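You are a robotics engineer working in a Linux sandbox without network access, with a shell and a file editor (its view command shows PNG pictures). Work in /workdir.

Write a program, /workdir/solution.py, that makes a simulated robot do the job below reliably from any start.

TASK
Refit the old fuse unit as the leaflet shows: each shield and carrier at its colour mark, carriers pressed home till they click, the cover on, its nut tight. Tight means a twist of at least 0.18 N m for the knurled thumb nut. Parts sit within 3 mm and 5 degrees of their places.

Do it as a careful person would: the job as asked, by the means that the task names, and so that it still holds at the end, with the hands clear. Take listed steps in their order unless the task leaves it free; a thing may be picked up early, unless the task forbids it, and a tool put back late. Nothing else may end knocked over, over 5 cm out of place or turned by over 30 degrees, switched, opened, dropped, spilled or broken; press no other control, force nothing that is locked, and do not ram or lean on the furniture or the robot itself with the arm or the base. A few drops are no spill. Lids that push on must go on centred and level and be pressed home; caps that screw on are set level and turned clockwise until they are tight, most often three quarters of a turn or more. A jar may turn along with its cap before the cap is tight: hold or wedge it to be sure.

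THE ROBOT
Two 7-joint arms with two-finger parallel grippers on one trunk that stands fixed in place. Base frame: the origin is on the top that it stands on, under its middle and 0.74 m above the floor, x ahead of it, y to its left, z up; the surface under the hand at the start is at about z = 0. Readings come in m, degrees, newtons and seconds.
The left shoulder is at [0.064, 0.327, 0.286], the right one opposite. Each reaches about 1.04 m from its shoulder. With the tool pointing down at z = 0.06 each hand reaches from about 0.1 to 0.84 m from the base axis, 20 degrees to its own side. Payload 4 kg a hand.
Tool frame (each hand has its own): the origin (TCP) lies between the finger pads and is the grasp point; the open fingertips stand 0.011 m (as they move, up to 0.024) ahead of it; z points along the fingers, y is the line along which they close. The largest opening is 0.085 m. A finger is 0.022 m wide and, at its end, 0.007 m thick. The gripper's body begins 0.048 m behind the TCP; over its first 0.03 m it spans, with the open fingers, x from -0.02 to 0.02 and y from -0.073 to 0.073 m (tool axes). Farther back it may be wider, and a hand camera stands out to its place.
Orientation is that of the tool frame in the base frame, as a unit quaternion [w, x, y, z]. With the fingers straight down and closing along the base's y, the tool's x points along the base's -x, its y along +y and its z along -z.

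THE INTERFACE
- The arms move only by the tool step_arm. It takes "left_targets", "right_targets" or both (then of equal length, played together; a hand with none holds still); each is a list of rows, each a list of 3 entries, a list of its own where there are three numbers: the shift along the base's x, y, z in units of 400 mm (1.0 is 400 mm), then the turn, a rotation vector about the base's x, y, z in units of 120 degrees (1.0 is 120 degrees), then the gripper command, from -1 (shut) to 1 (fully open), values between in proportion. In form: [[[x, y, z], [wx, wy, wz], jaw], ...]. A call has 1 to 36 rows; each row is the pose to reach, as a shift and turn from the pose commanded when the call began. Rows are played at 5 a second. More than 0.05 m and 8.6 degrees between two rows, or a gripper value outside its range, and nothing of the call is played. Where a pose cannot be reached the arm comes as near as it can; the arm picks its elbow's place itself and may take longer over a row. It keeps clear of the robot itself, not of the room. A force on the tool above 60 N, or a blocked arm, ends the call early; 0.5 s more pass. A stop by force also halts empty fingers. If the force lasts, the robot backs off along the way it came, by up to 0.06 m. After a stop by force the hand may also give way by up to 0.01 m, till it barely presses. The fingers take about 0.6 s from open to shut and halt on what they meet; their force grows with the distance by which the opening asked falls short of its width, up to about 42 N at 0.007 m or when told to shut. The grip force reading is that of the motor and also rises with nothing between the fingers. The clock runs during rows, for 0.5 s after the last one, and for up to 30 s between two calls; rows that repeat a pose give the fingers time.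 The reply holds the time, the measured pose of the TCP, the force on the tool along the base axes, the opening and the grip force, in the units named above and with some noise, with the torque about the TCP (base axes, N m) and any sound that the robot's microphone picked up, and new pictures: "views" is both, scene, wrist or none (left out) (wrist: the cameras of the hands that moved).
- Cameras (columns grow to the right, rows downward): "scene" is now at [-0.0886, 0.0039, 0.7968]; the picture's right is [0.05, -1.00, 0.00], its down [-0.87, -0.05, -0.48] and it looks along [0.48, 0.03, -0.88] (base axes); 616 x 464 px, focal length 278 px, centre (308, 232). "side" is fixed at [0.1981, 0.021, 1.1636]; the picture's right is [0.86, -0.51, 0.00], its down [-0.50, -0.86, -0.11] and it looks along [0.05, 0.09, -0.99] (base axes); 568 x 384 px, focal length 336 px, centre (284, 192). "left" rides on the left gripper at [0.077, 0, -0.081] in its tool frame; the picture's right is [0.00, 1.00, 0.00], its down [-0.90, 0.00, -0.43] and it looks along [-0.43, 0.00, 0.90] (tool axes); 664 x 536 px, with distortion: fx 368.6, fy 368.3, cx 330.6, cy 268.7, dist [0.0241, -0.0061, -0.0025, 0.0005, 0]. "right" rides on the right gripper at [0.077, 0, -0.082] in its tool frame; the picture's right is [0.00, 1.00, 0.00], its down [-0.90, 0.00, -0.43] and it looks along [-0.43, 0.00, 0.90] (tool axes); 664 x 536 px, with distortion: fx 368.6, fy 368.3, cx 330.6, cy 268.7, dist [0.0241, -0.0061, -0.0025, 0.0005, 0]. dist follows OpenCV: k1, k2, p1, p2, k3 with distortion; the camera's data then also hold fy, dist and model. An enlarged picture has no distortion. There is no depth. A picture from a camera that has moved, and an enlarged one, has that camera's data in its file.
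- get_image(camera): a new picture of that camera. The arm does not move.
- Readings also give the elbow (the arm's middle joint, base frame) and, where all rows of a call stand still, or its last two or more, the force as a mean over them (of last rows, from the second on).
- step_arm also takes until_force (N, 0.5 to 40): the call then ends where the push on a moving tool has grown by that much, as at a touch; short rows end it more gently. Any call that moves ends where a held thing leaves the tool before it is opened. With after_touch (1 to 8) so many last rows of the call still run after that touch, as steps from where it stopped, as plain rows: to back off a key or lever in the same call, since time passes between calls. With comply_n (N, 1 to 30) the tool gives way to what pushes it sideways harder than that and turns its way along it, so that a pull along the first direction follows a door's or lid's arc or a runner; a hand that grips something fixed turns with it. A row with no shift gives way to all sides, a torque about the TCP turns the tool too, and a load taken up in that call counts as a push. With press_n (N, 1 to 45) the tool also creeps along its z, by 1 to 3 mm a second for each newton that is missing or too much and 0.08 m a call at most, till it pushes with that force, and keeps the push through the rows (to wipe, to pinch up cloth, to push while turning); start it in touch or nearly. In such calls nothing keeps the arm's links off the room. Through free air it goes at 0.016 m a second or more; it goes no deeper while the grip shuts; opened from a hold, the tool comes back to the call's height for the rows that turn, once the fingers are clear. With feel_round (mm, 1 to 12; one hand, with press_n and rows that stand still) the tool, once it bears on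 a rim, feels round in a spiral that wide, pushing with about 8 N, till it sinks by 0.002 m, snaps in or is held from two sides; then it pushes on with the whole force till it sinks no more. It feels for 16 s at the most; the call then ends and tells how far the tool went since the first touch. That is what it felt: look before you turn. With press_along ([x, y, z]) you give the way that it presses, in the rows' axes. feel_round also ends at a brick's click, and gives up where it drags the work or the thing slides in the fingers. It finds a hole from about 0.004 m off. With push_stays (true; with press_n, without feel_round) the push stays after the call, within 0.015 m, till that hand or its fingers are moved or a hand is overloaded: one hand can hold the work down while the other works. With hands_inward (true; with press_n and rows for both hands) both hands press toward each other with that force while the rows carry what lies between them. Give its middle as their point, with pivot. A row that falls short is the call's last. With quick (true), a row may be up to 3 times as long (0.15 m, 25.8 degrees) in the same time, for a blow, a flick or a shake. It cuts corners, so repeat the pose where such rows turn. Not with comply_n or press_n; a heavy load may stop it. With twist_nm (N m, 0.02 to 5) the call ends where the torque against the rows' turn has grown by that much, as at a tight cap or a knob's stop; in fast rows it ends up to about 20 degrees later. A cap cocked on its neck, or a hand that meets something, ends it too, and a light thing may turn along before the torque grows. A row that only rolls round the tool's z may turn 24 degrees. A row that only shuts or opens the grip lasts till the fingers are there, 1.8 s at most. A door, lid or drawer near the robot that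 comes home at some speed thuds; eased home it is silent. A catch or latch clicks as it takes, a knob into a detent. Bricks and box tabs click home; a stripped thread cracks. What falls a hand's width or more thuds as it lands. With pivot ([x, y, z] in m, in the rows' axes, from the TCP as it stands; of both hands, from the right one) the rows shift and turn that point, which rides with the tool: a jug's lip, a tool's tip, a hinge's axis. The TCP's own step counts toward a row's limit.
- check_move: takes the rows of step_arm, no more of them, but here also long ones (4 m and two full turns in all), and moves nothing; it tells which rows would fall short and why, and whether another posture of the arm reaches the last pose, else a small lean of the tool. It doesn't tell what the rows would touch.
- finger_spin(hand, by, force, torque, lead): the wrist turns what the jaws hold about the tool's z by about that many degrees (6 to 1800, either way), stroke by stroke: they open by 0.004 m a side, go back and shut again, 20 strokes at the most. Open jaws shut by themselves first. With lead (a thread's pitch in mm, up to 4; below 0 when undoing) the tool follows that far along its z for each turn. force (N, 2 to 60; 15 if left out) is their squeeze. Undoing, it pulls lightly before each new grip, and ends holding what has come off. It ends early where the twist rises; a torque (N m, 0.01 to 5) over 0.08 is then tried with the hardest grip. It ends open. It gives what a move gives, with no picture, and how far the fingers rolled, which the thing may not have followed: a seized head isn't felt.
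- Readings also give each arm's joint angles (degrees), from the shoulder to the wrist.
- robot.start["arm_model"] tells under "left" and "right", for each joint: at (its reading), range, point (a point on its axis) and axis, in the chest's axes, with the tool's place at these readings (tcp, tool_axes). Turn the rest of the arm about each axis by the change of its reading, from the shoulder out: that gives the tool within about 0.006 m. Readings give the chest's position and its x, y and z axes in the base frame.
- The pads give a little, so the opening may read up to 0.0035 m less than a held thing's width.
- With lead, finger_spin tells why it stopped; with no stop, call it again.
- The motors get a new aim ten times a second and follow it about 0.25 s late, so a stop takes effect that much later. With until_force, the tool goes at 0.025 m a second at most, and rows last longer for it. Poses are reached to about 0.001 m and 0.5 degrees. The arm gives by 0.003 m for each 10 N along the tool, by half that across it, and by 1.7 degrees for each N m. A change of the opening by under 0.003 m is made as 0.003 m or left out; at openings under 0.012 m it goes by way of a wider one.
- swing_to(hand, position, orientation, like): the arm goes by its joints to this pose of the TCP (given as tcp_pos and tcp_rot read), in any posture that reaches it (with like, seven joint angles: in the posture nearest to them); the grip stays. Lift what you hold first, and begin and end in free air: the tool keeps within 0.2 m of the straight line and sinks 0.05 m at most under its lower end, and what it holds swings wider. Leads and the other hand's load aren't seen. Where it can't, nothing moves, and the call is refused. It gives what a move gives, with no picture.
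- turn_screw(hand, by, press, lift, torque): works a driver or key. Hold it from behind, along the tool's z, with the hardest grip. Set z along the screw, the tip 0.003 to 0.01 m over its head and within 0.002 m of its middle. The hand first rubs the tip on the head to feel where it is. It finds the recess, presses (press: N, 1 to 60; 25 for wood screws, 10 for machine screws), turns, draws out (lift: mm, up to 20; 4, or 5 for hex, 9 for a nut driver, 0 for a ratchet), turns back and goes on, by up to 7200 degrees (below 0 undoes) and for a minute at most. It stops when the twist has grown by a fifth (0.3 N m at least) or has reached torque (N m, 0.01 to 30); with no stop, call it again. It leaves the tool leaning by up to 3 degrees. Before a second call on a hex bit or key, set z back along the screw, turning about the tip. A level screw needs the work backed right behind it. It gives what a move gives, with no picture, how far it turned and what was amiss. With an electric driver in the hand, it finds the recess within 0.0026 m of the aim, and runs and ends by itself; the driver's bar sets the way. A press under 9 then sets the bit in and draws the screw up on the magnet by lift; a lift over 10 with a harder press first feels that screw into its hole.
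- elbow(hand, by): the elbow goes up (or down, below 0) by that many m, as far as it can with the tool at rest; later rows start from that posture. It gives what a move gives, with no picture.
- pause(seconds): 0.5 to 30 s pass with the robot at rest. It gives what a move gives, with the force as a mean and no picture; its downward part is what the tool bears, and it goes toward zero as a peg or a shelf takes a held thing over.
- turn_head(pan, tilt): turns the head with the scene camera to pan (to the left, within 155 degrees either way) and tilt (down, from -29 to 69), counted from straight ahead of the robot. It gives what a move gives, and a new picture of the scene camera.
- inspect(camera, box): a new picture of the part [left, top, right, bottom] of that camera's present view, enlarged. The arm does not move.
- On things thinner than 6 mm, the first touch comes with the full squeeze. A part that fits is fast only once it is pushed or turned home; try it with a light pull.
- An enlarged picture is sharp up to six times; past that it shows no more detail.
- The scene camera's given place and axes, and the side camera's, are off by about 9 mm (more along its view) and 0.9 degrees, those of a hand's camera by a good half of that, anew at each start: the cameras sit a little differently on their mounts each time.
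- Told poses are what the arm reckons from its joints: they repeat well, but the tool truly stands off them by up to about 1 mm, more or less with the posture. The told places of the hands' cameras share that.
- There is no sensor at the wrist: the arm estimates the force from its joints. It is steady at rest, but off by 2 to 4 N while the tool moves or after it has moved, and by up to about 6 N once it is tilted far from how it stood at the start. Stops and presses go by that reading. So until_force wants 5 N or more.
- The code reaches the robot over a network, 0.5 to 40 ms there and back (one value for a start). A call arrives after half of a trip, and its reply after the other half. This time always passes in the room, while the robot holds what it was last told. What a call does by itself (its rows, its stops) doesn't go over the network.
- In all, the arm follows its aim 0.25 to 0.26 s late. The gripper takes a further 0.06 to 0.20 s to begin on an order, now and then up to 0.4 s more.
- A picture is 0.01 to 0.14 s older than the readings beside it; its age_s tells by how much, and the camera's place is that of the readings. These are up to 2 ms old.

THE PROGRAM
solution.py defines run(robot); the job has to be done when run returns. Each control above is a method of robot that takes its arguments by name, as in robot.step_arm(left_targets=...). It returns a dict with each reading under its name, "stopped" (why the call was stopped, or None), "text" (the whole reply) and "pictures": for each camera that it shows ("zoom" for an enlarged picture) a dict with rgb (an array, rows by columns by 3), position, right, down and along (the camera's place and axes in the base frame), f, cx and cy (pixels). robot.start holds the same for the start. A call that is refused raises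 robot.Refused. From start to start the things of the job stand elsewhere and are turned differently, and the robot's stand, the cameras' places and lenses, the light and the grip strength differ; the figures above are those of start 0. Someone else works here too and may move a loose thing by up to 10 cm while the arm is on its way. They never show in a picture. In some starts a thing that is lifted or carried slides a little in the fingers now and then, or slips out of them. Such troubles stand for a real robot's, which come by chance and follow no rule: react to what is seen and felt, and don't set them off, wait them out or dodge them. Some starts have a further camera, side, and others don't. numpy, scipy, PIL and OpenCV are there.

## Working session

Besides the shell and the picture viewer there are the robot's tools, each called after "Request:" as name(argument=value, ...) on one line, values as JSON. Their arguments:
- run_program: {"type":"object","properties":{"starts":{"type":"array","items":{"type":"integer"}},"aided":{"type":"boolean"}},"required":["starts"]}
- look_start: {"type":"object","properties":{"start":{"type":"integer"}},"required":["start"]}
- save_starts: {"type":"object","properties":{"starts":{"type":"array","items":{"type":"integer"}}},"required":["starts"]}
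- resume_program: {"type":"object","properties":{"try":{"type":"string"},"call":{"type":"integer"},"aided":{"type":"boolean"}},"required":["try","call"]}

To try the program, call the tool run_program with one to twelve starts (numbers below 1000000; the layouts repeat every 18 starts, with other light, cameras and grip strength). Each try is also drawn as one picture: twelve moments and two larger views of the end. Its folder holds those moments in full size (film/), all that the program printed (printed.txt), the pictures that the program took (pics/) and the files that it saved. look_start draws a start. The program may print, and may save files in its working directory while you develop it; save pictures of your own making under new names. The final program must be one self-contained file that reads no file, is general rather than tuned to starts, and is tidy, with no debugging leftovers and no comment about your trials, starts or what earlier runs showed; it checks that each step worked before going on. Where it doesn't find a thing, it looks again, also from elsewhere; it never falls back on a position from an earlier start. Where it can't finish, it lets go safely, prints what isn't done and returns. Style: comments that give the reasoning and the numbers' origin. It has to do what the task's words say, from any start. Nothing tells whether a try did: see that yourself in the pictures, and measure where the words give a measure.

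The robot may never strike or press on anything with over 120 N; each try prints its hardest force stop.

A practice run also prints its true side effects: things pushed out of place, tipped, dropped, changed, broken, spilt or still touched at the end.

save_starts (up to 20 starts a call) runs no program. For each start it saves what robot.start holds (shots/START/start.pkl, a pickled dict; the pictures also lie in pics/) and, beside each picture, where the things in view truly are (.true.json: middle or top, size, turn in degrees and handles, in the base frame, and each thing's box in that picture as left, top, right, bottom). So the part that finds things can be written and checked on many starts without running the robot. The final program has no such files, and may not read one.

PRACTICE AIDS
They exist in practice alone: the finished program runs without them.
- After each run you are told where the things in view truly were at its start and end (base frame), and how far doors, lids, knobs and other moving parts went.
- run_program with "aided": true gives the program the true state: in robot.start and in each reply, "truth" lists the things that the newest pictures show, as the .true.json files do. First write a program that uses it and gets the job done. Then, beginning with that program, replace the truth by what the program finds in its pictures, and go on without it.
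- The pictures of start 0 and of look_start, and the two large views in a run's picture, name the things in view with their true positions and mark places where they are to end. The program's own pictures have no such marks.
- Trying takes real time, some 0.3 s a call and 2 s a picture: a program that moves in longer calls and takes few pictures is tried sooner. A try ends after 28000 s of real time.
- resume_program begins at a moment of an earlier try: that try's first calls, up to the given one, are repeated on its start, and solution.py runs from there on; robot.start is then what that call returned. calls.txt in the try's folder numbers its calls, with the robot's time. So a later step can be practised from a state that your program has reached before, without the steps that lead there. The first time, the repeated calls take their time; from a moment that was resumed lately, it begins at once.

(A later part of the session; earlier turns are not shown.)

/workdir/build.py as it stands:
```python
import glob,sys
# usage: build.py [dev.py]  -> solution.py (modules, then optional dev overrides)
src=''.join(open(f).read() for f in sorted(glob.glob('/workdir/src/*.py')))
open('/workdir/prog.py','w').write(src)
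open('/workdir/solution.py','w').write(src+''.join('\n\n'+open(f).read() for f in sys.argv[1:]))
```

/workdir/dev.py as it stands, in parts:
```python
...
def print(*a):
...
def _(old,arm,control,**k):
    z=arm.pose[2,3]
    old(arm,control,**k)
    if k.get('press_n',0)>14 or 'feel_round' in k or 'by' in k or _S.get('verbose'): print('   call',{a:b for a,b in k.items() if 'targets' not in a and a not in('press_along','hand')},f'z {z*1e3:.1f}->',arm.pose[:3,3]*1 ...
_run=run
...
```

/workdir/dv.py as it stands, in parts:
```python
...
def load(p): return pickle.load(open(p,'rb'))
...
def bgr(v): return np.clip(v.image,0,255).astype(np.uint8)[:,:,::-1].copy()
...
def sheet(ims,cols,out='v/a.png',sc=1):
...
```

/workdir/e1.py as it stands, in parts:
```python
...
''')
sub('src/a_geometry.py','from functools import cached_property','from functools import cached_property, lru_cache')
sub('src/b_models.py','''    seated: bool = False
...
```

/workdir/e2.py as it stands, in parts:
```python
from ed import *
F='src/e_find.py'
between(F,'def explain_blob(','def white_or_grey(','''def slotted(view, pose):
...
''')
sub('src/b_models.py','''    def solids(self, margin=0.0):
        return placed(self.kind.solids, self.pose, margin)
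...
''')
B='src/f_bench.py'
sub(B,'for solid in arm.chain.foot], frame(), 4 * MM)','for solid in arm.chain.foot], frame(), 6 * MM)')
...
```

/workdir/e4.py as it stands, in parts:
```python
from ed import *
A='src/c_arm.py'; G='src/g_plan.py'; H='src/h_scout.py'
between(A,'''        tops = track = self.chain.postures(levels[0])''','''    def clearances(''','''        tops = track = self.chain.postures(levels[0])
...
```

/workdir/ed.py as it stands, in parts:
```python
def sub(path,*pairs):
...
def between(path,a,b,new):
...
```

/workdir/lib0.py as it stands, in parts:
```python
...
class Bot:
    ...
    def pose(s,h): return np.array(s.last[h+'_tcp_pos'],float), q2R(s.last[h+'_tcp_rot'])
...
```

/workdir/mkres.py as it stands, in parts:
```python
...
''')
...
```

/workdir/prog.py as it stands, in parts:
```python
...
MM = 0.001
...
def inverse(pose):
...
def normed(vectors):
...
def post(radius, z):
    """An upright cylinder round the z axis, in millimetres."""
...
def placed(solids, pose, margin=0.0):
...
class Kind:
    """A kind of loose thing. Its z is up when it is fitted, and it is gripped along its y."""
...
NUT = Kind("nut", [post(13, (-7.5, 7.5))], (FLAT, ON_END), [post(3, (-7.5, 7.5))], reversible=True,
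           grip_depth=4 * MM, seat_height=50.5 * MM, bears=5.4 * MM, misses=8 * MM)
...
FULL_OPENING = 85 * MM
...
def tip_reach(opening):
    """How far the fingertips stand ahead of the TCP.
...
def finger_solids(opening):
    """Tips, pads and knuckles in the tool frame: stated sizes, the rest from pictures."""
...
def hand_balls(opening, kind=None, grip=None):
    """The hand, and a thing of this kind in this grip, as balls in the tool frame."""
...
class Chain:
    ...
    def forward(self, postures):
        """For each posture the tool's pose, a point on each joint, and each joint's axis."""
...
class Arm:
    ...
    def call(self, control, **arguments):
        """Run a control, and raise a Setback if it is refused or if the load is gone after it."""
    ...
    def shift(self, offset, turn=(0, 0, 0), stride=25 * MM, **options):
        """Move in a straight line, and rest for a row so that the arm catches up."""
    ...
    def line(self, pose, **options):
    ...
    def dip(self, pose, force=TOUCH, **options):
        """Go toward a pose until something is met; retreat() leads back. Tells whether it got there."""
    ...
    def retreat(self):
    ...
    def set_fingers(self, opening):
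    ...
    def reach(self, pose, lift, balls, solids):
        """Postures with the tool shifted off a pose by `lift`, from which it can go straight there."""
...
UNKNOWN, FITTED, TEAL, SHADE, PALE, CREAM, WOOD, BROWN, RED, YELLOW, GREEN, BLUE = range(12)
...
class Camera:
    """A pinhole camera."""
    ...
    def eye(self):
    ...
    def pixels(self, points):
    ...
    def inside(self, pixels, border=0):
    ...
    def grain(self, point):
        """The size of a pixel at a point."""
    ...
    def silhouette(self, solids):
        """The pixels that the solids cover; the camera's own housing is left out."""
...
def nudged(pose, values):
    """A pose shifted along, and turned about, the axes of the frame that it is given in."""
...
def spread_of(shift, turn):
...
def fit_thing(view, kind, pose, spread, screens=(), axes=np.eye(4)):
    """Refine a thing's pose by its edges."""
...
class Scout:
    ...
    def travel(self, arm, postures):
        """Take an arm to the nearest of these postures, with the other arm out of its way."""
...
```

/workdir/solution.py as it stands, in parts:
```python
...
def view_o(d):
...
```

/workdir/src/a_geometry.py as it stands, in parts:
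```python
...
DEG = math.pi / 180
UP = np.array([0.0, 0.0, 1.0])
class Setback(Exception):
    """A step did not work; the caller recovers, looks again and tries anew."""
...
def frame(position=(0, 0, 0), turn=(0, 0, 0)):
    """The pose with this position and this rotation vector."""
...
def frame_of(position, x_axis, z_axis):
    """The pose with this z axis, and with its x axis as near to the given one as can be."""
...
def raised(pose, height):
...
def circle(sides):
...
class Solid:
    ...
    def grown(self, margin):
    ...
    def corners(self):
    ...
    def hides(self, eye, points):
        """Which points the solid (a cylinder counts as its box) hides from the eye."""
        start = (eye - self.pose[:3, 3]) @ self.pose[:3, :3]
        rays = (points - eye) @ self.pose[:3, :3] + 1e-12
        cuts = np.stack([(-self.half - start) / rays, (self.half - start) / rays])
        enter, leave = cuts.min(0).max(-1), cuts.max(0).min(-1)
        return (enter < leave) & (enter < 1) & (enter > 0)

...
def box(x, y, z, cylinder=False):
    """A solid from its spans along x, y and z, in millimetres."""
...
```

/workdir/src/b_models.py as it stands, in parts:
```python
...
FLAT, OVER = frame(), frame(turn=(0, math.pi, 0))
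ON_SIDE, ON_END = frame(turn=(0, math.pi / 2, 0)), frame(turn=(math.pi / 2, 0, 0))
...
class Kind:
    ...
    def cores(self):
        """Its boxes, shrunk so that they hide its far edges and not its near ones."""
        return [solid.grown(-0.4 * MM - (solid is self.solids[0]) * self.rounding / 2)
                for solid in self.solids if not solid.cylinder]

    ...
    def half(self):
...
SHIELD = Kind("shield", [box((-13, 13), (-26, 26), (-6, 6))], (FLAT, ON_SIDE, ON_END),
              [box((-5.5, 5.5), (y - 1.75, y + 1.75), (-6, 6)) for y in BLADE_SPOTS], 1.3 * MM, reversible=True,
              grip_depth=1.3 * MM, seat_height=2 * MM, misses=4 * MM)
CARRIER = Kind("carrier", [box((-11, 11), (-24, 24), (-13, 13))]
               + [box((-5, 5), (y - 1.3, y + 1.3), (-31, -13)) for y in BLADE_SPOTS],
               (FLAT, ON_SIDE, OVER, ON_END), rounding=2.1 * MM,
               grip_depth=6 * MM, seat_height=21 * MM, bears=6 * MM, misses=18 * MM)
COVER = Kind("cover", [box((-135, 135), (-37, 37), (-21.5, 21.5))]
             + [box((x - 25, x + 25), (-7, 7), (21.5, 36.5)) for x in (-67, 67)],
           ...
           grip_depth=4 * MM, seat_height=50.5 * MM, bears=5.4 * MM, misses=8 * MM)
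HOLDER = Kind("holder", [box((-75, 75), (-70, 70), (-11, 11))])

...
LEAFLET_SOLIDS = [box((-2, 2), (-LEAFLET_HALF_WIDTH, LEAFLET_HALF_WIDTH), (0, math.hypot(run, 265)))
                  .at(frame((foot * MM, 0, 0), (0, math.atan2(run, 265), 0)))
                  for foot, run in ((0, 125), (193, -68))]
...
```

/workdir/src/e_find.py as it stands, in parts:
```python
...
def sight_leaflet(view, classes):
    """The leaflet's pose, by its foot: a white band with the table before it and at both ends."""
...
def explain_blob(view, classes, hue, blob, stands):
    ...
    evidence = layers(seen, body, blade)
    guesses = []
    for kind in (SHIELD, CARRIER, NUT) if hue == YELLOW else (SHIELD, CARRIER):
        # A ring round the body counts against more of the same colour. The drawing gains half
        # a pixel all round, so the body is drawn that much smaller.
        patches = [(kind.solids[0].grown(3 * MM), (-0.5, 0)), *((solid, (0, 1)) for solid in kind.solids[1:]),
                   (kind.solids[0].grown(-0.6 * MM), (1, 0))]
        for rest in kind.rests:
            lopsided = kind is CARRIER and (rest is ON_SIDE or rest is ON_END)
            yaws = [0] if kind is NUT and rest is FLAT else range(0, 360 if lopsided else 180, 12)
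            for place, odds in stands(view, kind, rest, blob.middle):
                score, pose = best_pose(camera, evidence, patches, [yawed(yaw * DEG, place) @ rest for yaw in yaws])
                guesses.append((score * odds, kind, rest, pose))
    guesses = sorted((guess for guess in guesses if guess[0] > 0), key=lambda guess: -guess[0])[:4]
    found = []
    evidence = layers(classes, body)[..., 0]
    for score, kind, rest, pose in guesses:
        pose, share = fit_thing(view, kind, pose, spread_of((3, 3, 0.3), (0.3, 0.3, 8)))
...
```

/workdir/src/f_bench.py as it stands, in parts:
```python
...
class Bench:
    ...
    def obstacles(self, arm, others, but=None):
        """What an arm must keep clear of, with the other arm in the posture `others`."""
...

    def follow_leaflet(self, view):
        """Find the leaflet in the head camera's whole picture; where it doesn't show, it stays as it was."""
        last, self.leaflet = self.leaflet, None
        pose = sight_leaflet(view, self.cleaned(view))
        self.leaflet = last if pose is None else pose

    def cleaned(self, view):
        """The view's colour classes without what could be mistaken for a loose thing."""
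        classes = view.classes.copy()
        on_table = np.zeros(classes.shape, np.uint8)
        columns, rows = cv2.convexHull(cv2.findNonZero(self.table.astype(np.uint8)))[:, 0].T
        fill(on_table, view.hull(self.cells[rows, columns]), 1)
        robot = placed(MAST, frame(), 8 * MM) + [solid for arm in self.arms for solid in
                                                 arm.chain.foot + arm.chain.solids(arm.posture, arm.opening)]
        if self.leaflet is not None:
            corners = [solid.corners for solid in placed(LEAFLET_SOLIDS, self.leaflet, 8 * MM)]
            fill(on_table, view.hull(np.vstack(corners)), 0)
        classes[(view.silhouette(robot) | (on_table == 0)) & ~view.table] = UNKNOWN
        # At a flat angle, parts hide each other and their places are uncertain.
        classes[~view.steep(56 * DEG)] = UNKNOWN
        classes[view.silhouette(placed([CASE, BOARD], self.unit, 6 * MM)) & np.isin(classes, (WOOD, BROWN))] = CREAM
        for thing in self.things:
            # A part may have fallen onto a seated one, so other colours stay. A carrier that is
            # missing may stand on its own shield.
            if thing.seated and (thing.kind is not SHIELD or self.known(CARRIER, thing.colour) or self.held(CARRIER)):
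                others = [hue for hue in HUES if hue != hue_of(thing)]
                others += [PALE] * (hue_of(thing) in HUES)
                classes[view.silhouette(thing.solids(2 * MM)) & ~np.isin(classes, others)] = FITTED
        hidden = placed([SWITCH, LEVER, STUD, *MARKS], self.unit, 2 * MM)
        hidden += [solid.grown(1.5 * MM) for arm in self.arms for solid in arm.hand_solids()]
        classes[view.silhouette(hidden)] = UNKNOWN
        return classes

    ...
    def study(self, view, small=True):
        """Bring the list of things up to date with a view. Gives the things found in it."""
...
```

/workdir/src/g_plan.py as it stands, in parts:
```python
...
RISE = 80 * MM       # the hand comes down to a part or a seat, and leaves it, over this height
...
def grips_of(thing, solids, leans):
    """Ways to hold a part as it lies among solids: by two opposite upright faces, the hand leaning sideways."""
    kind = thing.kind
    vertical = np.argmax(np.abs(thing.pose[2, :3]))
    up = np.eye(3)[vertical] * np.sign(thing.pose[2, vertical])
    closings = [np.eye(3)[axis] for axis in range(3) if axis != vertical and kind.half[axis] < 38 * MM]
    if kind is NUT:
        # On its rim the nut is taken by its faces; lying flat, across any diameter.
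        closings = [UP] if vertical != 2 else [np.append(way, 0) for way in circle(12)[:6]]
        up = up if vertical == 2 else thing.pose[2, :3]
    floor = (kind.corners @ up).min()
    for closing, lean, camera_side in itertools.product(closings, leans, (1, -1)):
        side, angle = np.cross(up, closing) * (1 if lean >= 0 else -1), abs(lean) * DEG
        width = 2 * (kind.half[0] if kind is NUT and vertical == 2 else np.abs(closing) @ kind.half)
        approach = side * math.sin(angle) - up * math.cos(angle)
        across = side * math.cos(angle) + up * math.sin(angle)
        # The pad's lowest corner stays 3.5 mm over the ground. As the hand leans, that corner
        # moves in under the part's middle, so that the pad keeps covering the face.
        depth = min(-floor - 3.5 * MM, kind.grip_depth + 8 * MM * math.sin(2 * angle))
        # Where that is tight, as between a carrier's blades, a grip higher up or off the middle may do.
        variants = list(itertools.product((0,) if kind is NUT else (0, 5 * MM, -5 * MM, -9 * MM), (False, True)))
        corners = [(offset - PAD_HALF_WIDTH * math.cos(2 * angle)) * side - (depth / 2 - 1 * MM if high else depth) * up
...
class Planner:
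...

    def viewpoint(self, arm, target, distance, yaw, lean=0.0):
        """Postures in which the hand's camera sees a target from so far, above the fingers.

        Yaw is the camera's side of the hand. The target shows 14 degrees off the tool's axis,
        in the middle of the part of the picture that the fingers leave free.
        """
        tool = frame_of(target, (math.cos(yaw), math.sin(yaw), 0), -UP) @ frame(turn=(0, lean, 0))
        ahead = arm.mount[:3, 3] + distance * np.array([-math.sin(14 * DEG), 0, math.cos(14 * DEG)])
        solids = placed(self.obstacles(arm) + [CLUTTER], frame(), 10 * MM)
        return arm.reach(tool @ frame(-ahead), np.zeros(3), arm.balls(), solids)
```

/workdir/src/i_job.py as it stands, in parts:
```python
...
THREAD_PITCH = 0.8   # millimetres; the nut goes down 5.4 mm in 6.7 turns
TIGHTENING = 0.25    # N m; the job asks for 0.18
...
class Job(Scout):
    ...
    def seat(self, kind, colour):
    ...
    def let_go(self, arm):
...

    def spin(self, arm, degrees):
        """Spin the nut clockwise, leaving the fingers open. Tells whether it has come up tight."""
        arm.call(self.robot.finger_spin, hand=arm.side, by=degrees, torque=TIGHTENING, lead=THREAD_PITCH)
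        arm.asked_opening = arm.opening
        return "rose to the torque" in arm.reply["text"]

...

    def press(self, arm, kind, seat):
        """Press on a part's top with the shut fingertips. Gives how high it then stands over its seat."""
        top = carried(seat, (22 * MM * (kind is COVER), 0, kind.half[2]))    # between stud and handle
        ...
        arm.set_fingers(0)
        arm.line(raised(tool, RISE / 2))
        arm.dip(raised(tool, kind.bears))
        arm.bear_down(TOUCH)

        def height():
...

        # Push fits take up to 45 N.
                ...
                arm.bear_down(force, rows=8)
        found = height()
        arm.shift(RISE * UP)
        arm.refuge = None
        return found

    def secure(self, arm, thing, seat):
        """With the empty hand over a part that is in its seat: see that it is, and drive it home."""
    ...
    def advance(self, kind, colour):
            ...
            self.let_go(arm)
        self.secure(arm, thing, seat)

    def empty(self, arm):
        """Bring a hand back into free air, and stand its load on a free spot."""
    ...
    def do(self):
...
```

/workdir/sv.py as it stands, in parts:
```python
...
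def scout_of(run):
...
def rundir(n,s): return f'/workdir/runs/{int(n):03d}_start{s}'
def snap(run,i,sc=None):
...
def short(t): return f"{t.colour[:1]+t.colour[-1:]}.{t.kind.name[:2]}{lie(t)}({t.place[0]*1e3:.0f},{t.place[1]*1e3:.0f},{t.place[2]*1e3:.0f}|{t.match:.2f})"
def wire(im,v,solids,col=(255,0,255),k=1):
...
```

```bash
cd /workdir && export OMP_NUM_THREADS=1 && python3 - <<'E'
from sv import *
import prog
ims=[]
for r,s,i in ((13,0,40),(13,0,52),(13,5,40),(13,7,27)):
    sc,v,d=snap(rundir(r,s),i); arm=[a for a in sc.arms if a.load][0]
    P=arm.pose@arm.grip.pose; u=v.pixels(P[:3,3]); k=3.0
    M=np.float32([[k,0,225-k*u[0]],[0,k,225-k*u[1]]]); im=cv2.warpAffine(bgr(v),M,(450,450),flags=cv2.INTER_CUBIC)
    class V: eye=v.eye; pose=v.pose; pixels=staticmethod(lambda q:v.pixels(q)*k+M[:,2])
    w=im.copy(); wire(w,V,placed(NUT.solids+NUT.holes,P)); ims+=[im,w]
    tr=[t for t in d['truth'] if 'nut' in t['name']]; print(tr and (tr[0]['centre'],tr[0].get('size')),P[:3,3])
    for rad in (13,12.6,12.2):
      out=[]
      for h in (7.5,8):
        K=Kind("nut",[post(rad,(-h,h))],holes=[post(3,(-h,h))])
        p,sh=fit_thing(v,K,P,spread_of((2,0.5,3),(0.2,3,0.2)),placed(finger_solids(arm.opening),arm.pose,.5*MM),arm.pose)
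        out.append(((inverse(arm.pose)@p-arm.grip.pose)[:3,3]*1e3,round(sh,2)))
      print('  ',rad,out)
sheet(ims,4)
E
```

```text
([0.14, 0.06, 0.087], [0.026, 0.026, 0.015]) [0.14 0.06 0.09]
   13 [(array([-4.08, -0.07,  3.61]), np.float32(0.77)), (array([-4.68, -0.1 ,  4.5 ]), np.float32(0.71))]
   12.6 [(array([-2.02, -0.12,  1.02]), np.float32(0.84)), (array([-2.62, -0.11,  1.91]), np.float32(0.74))]
   12.2 [(array([-0.04, -0.14, -1.45]), np.float32(0.89)), (array([-0.72, -0.12, -0.48]), np.float32(0.89))]
([0.294, 0.075, 0.173], [0.026, 0.026, 0.015]) [0.29 0.08 0.17]
   13 [(array([-3.33,  0.26,  3.01]), np.float32(0.72)), (array([-0.95,  0.35,  1.22]), np.float32(0.7))]
   12.6 [(array([-3.02,  0.19,  2.11]), np.float32(0.62)), (array([-1.84,  0.19,  1.52]), np.float32(0.73))]
   12.2 [(array([-1.39,  0.3 ,  0.09]), np.float32(0.64)), (array([-1.84,  0.34,  0.88]), np.float32(0.62))]
([0.295, -0.224, 0.173], [0.026, 0.026, 0.015]) [ 0.29 -0.22  0.17]
   13 [(array([-4.67,  0.09,  5.24]), np.float32(0.66)), (array([-5.47,  0.08,  6.37]), np.float32(0.66))]
   12.6 [(array([-3.54,  0.16,  3.63]), np.float32(0.77)), (array([-3.71,  0.09,  4.13]), np.float32(0.7))]
   12.2 [(array([-1.59,  0.08,  1.19]), np.float32(0.81)), (array([-2.06,  0.08,  2.03]), np.float32(0.78))]
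([0.296, -0.125, 0.173], [0.026, 0.026, 0.015]) [ 0.3  -0.12  0.17]
   13 [(array([-4.97, -0.17,  4.43]), np.float32(0.69)), (array([-6.34, -0.3 ,  6.12]), np.float32(0.61))]
   12.6 [(array([-4.03, -0.27,  2.96]), np.float32(0.66)), (array([-5.05, -0.25,  4.26]), np.float32(0.65))]
   12.2 [(array([-2.12, -0.15,  0.46]), np.float32(0.71)), (array([-2.78, -0.14,  1.36]), np.float32(0.66))]
```

View /workdir/v/a.png

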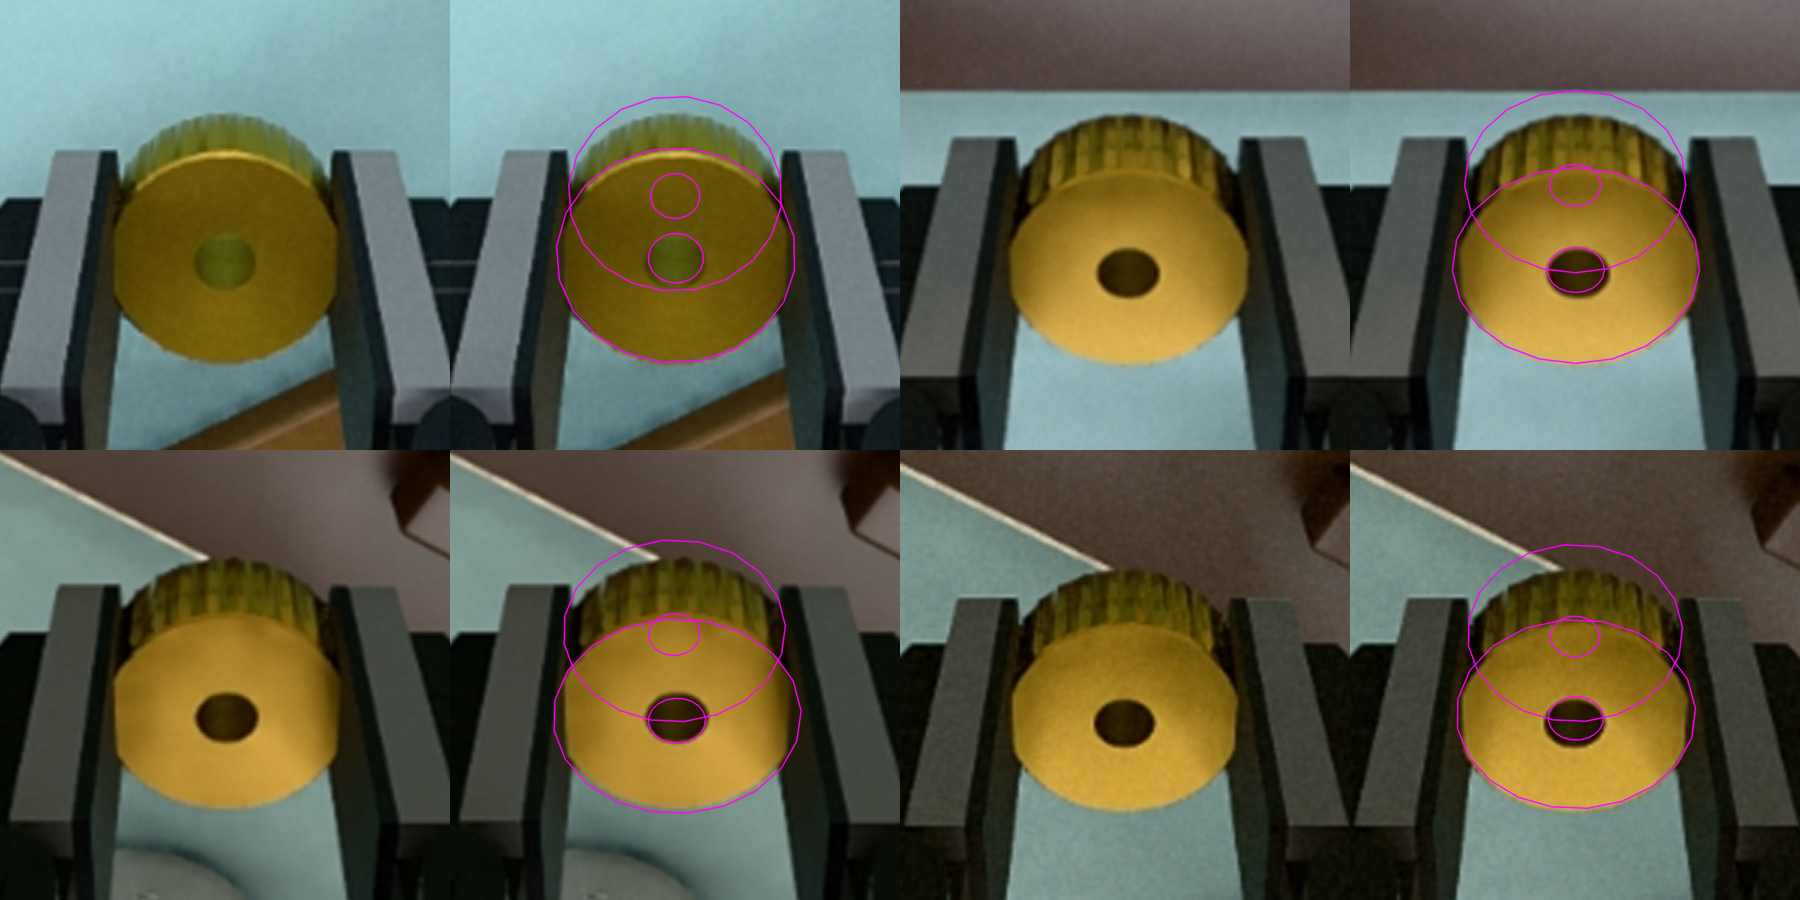

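```bash
cd /workdir && export OMP_NUM_THREADS=1 && python3 - <<'E'
from sv import *
c=[]
for r,s,p in ((13,0,(196,-419)),(13,5,(233,-761)),(13,7,(271,-682)),(11,3,(301,-441)),(11,0,(196,-419))):
    run=rundir(r,s); sc=scout_of(run); P=np.array([*p,8])*MM
    for f in sorted(glob.glob(f'{run}/s*_*.pkl')):
        d=load(f)
        if not d['view']: continue
        v=Camera(d['view']['pose'],d['view']['lens'],(600,460))
        if v.inside(v.pixels(P),15) and (P-v.eye)@v.pose[:3,2]>0.05 and v.grain(P)<1.6*MM:
            c.append((np.degrees(np.arccos(normed(v.eye-P)[2])),f,P,v.grain(P)))
c.sort(key=lambda e:-e[0]); ims=[]
for a,f,P,g in c[:8]:
    v=view_o(load(f)['view']); u=v.pixels(P); k=g/0.00015; print(round(a),f[-30:],round(g*1e3,2))
    M=np.float32([[k,0,150-k*u[0]],[0,k,150-k*u[1]]]); ims.append(cv2.warpAffine(bgr(v),M,(300,300),flags=cv2.INTER_CUBIC))
sheet(ims,4)
E
```

```text
56 runs/011_start3/s062_study.pkl 0.79
52 runs/011_start3/s094_study.pkl 0.74
51 runs/011_start0/s071_study.pkl 1.17
50 /runs/011_start3/s083_load.pkl 0.37
48 runs/011_start3/s020_study.pkl 1.19
47 runs/013_start5/s013_study.pkl 0.96
47 runs/013_start5/s014_study.pkl 0.96
47 runs/013_start5/s034_study.pkl 0.96
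```

View /workdir/v/a.png

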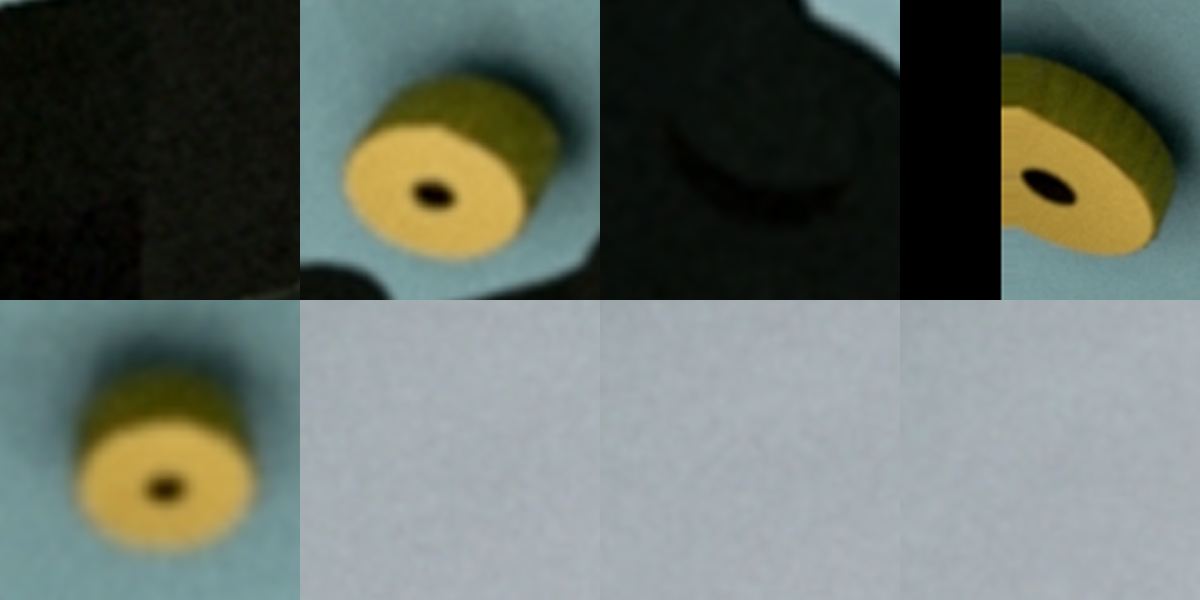

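```bash
cd /workdir && export OMP_NUM_THREADS=1 && python3 - <<'E'
from sv import *
for r,s,i in ((13,0,40),(13,0,52),(13,5,40),(13,7,27)):
    sc,v,d=snap(rundir(r,s),i); arm=[a for a in sc.arms if a.load][0]
    P=arm.pose@arm.grip.pose
    for rad in (13,12.8):
      out=[]
      for h in (9,10,11,12):
        K=Kind("nut",[post(rad,(7.5-h,7.5))],holes=[post(3.3,(-7.5,7.5))])
        p,sh=fit_thing(v,K,P,spread_of((2,0.5,3),(0.2,1,0.2)),placed(finger_solids(arm.opening),arm.pose,.5*MM),arm.pose)
        out.append(f"{((inverse(arm.pose)@p-arm.grip.pose)[[0,2],3]*1e3).round(1)} {sh:.2f}")
      print('  ',rad,out)
E
```

```text
   13 ['[ 0.8 -1.1] 0.92', '[-0.3 -0.1] 0.97', '[-1.1  0.8] 1.00', '[-2.1  1.7] 1.00']
   12.8 ['[ 1.4 -2. ] 0.85', '[ 0.6 -1.1] 1.00', '[-0.2 -0.3] 1.00', '[-1.1  0.5] 0.98']
   13 ['[ 1.3 -1.6] 0.90', '[ 0.4 -0.7] 0.97', '[-0.8  0.5] 0.89', '[-2.1  1.8] 0.95']
   12.8 ['[ 2.1 -2.6] 0.86', '[ 1.3 -1.8] 0.98', '[ 0.  -0.5] 0.91', '[-1.1  0.6] 0.95']
   13 ['[ 2.3 -1.8] 0.89', '[ 1.2 -0.6] 0.98', '[-0.3  0.9] 0.97', '[-1.5  2.2] 0.93']
   12.8 ['[ 3.1 -2.7] 0.89', '[ 2.  -1.6] 0.98', '[ 0.5 -0.1] 0.95', '[-0.7  1.1] 0.93']
   13 ['[ 1.1 -1.7] 0.83', '[ 0.2 -0.8] 0.97', '[-1.   0.6] 1.00', '[-2.2  1.8] 0.95']
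   12.8 ['[ 2.  -2.7] 0.84', '[ 1.1 -1.9] 0.97', '[-0.2 -0.5] 1.00', '[-1.4  0.7] 0.95']
```

```bash
cd /workdir && python3 - <<'E'
from ed import *
sub('src/a_geometry.py','''        """Which points the solid (a cylinder counts as its box) hides from the eye."""''','''        """Which points the solid hides from the eye."""''',
'''        enter, leave = cuts''','''        if self.cylinder:
            square = (rays[:, :2] ** 2).sum(1)
            nearest = -rays[:, :2] @ start[:2] / square
            chord = np.sqrt(np.maximum(nearest ** 2 - (start[:2] @ start[:2] - self.half[0] ** 2) / square, 0))
            cuts[..., :2] = np.stack([nearest - chord, nearest + chord])[..., None]
        enter, leave = cuts''')
sub('src/b_models.py','''        """Its boxes, shrunk so that they hide its far edges and not its near ones."""
        return [solid.grown(-0.4 * MM - (solid is self.solids[0]) * self.rounding / 2)
                for solid in self.solids if not solid.cylinder]''','''        """Its solids, shrunk so that they hide its far edges and not its near ones."""
        return [solid.grown(-0.4 * MM - (solid is self.solids[0]) * self.rounding / 2) for solid in self.solids]''')
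between('src/b_models.py','COVER = Kind(','HOLDER = Kind','''COVER = Kind("cover", [box((-135, 135), (-37, 37), (-21.2, 21.2))]
             + [box((x - 25, x + 25), (-7, 7), (21.2, 36.5)) for x in (-67, 67)],
             holes=[post(3.5, (18, 21.2))], seat_height=21.2 * MM, misses=10.4 * MM)
NUT = Kind("nut", [post(13, (-5.25, 5.25)), post(7, (-9.75, -5.25))], (FLAT, OVER, ON_END),
           [post(3.3, (-9.75, 5.25))], grip_depth=6 * MM, seat_height=52.3 * MM, bears=5.6 * MM, misses=8.4 * MM)
''')
sub('src/e_find.py','''            yaws = [0] if kind is NUT and rest is FLAT else''','''            yaws = [0] if kind is NUT and rest is not ON_END else''',
'''            lopsided = kind is CARRIER and (rest is ON_SIDE or rest is ON_END)''','''            lopsided = kind is not SHIELD and (rest is ON_SIDE or rest is ON_END)''')
sub('src/g_plan.py','''        # On its rim the nut is taken by its faces; lying flat, across any diameter.
        closings = [UP] if vertical != 2 else [np.append(way, 0) for way in circle(12)[:6]]
        up = up if vertical == 2 else thing.pose[2, :3]
''','''        # The nut is taken across any level diameter; on its rim it has only one.
        up = up if vertical == 2 else normed(thing.pose[2, :3] * [1, 1, 0])
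        closings = [np.append(way, 0) for way in circle(12)[:6]] if vertical == 2 else [np.cross(up, UP)]
''','''(kind.half[0] if kind is NUT and vertical == 2 else''','''(kind.half[0] if kind is NUT else''',
'''    def viewpoint(self''','''    def spinning_postures(self, arm, place):
        """Postures over a place with the tool upright, the elbow up and the last joint near its middle."""
        solids = [solid for solid in self.obstacles(arm) if solid.corners[:, 2].max() > place[2]]
        postures = np.vstack([arm.reach(frame_of(place, (*way, 0), -UP), RISE * UP, hand_balls(FULL_OPENING), solids)
                              for way in circle(12)])
        elbows = arm.chain.forward(postures)[1][:, 3, 2]
        # Turning the tool clockwise lowers the last joint's angle by about two thirds as much.
        return postures[np.argsort(np.abs(postures[:, 6] - 40 * DEG) - 10 * elbows)]

    def viewpoint(self''')
between('src/f_bench.py','    def follow_leaflet','    def cleaned','''    def follow_leaflet(self, view):
        """Find the leaflet in the head camera's whole picture, unless its last place fits that as well."""
        last, self.leaflet = self.leaflet, None
        classes = self.cleaned(view)
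        self.leaflet = sight_leaflet(view, classes)

        def conflicts(pose):
            """How many pixels show the table within its outline, or white outside it."""
            within = view.silhouette(placed(LEAFLET_SOLIDS, pose))
            return np.count_nonzero(np.where(within, classes == TEAL, classes == PALE))

        # With an arm before its foot, anything white may pass for it. A shift of 10 mm is about 600 pixels.
        if last is not None and (self.leaflet is None or conflicts(self.leaflet) > conflicts(last) - 600):
            self.leaflet = last

''')
between('src/i_job.py','    def spin(self','    def press(self','''    def start_thread(self, arm):
        """Give the nut a first turn about its own axis, so that it is on the thread when the hand leaves it."""
        nut = nudged(arm.pose @ arm.grip.pose, spread_of((0, 0, 0), (0, 0, -45)))
        arm.line(nut @ inverse(arm.grip.pose), press_n=5)

    def screw_down(self, arm, seat):
        """Spin the nut down its thread and tighten it."""
        # The fingertips stay 4 mm over the cover; the pads are long enough for all of the nut's way.
        place = seat[:3, 3] + (tip_reach(2 * NUT.half[0]) - NUT.grip_depth) * UP
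        postures = self.planner.spinning_postures(arm, place)
        if not len(postures):
            raise Setback(f"the {arm.side} arm has no room to turn the nut")
        opening = 2 * NUT.half[0] + 10 * MM
        arm.set_fingers(opening)
        self.travel(arm, postures[0])
        tool = frame_of(place, arm.pose[:3, 0], -UP)
        arm.line(raised(tool, RISE))
        # Left to itself, finger_spin winds the wrist to its limit, which swings the elbow far aside.
        # So it is asked for one stroke at a time; the thread takes about 20.
        for stroke in range(32):
            if not arm.dip(tool):
                raise Setback("the fingers met something by the nut")
            # A weak grip may slip on the tight nut before the twist is reached; then a little less will do.
            arm.call(self.robot.finger_spin, hand=arm.side, by=120, lead=THREAD_PITCH,
                     torque=TIGHTENING if stroke < 26 else 0.2)
            # It is tight when a whole new stroke meets the twist at once.
            if "rose to the torque" in arm.reply["text"] and arm.reply["fingers rolled"] < 25:
                break
        else:
            raise Setback("the nut does not come tight")
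        # The wrist's torque reading wanders by 0.15 N m, so turn on until the hardest grip slips.
        arm.line(tool)
        arm.set_fingers(0)
        arm.shift((0, 0, 0), (0, 0, -90 * DEG))
        arm.set_fingers(opening)
        arm.retreat()

''')
between('src/i_job.py','''        if kind is NUT:
            # A first turn''','''        self.secure(arm, thing, seat)

    def empty''','''        if kind is NUT:
            self.start_thread(arm)
        self.let_go(arm)
''')
sub('src/i_job.py','''        found = height()
        arm.shift(RISE * UP)
        arm.refuge = None
        return found''','''        found = height()
        arm.retreat()
        return found''','''        arm.line(raised(tool, RISE / 2))
        arm.dip(raised(tool, kind.bears))''','''        arm.line(frame(UP * (arm.pose[2, 3] - tool[2, 3])) @ tool)
        arm.dip(raised(tool, kind.bears))''')
sub('src/i_job.py','''frame(UP * (arm.pose[2, 3] - tool[2, 3])) @ tool''','''raised(tool, arm.pose[2, 3] - tool[2, 3])''')
sub('dev.py','''arm.reply[arm.side+'_torque'],''','''np.degrees(arm.posture).round(),''')
E
export OMP_NUM_THREADS=1; python3 - <<'E'
from sv import *
for r,s in ((13,0),(13,5),(13,7)):
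    run=rundir(r,s); sc=scout_of(run); good=None
    for f in sorted(glob.glob(f'{run}/s*_glance.pkl')):
        _,v,d=snap(run,int(os.path.basename(f)[1:4]),sc); b=sc.bench
        good=b.leaflet if good is None else good
        out=[]
        for sh in ((0,0),(.05,0),(-.05,0),(0,.06),(0.015,0)):
            b.leaflet=frame((*sh,0))@good; b.follow_leaflet(v); out.append(((b.leaflet-good)[:2,3]*1e3).round())
        print(s,f[-15:],*out)
for r,s,i in ((13,0,38),(13,0,50),(13,5,38),(13,7,25)):
    sc,v,d=snap(rundir(r,s),i); print([short(t) for t in sc.bench.study(v)])
sc,v,d=snap(rundir(13,7),28)
for a in sc.arms: print(np.degrees(sc.planner.spinning_postures(a,np.array([.295,-.125,.113]))[:2]))
E
```

```text
0 s008_glance.pkl [0. 0.] [0. 0.] [0. 0.] [0. 0.] [15.  0.]
0 s018_glance.pkl [0. 0.] [0. 0.] [0. 0.] [0. 0.] [15.  0.]
0 s020_glance.pkl [0. 0.] [0. 0.] [0. 0.] [0. 0.] [15.  0.]
0 s024_glance.pkl [0. 0.] [50.  0.] [-50.   0.] [ 0. 60.] [15.  0.]
0 s027_glance.pkl [0. 0.] [50.  0.] [-50.   0.] [ 0. 60.] [15.  0.]
0 s029_glance.pkl [0. 0.] [-0.  0.] [-0.  0.] [-0.  0.] [15.  0.]
0 s037_glance.pkl [0. 0.] [-0.  0.] [-0.  0.] [-0.  0.] [15.  0.]
0 s039_glance.pkl [0. 0.] [50.  0.] [-50.   0.] [ 0. 60.] [15.  0.]
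0 s041_glance.pkl [0. 0.] [-0.  0.] [-0.  0.] [-0.  0.] [15.  0.]
0 s049_glance.pkl [0. 0.] [0. 0.] [0. 0.] [0. 0.] [15.  0.]
0 s051_glance.pkl [0. 0.] [50.  0.] [-50.   0.] [ 0. 60.] [15.  0.]
5 s008_glance.pkl [0. 0.] [0. 0.] [0. 0.] [0. 0.] [15.  0.]
5 s018_glance.pkl [0. 0.] [ 0. -4.] [ 0. -4.] [ 0. -4.] [15.  0.]
5 s020_glance.pkl [0. 0.] [  0. -12.] [  0. -12.] [ 0. 60.] [15.  0.]
5 s024_glance.pkl [0. 0.] [50.  0.] [-50.   0.] [ 0. 60.] [15.  0.]
5 s027_glance.pkl [0. 0.] [50.  0.] [-50.   0.] [ 0. 60.] [15.  0.]
5 s029_glance.pkl [0. 0.] [ 0. -4.] [ 0. -4.] [ 0. -4.] [15.  0.]
5 s037_glance.pkl [0. 0.] [0. 0.] [0. 0.] [0. 0.] [15.  0.]
5 s039_glance.pkl [0. 0.] [ 0. -4.] [ 0. -4.] [ 0. -4.] [15.  0.]
5 s042_glance.pkl [0. 0.] [ 0. -4.] [ 0. -4.] [ 0. -4.] [15.  0.]
5 s050_glance.pkl [0. 0.] [0. 0.] [0. 0.] [0. 0.] [15.  0.]
7 s008_glance.pkl [0. 0.] [0. 0.] [0. 0.] [0. 0.] [15.  0.]
7 s018_glance.pkl [0. 0.] [-0. -0.] [-0. -0.] [-0. -0.] [15.  0.]
7 s020_glance.pkl [0. 0.] [0. 0.] [0. 0.] [0. 0.] [15.  0.]
7 s024_glance.pkl [0. 0.] [-0. -0.] [-0. -0.] [-0. -0.] [15.  0.]
7 s026_glance.pkl [0. 0.] [-0. -0.] [-0. -0.] [-0. -0.] [15.  0.]
7 s030_glance.pkl [0. 0.] [-0. -4.] [-0. -4.] [-0. -4.] [15.  0.]
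['.nuF(196,-419,10|1.00)']
['rd.caS(104,-60,11|0.40)', '.nuF(138,61,10|0.88)']
['.hoF(305,-556,10|0.13)', '.nuF(233,-761,10|0.72)']
['be.caS(313,-600,11|0.45)', 'gy.caS(191,-611,11|0.41)', '.nuF(271,-682,10|0.93)']
[[ 43.97  37.04 -32.05  81.86  20.33  66.9   41.19]
 [ 81.92  35.2   32.52  83.6  -19.68  66.92  43.57]]
[[ 95.78  15.58  67.36 121.4  -17.89  53.84  41.61]
 [ 40.91   9.29   0.07 119.88  -0.02  50.82  49.19]]
```

```bash
cd /workdir && python3 build.py snap.py dev.py
```

```text
(no output)
```

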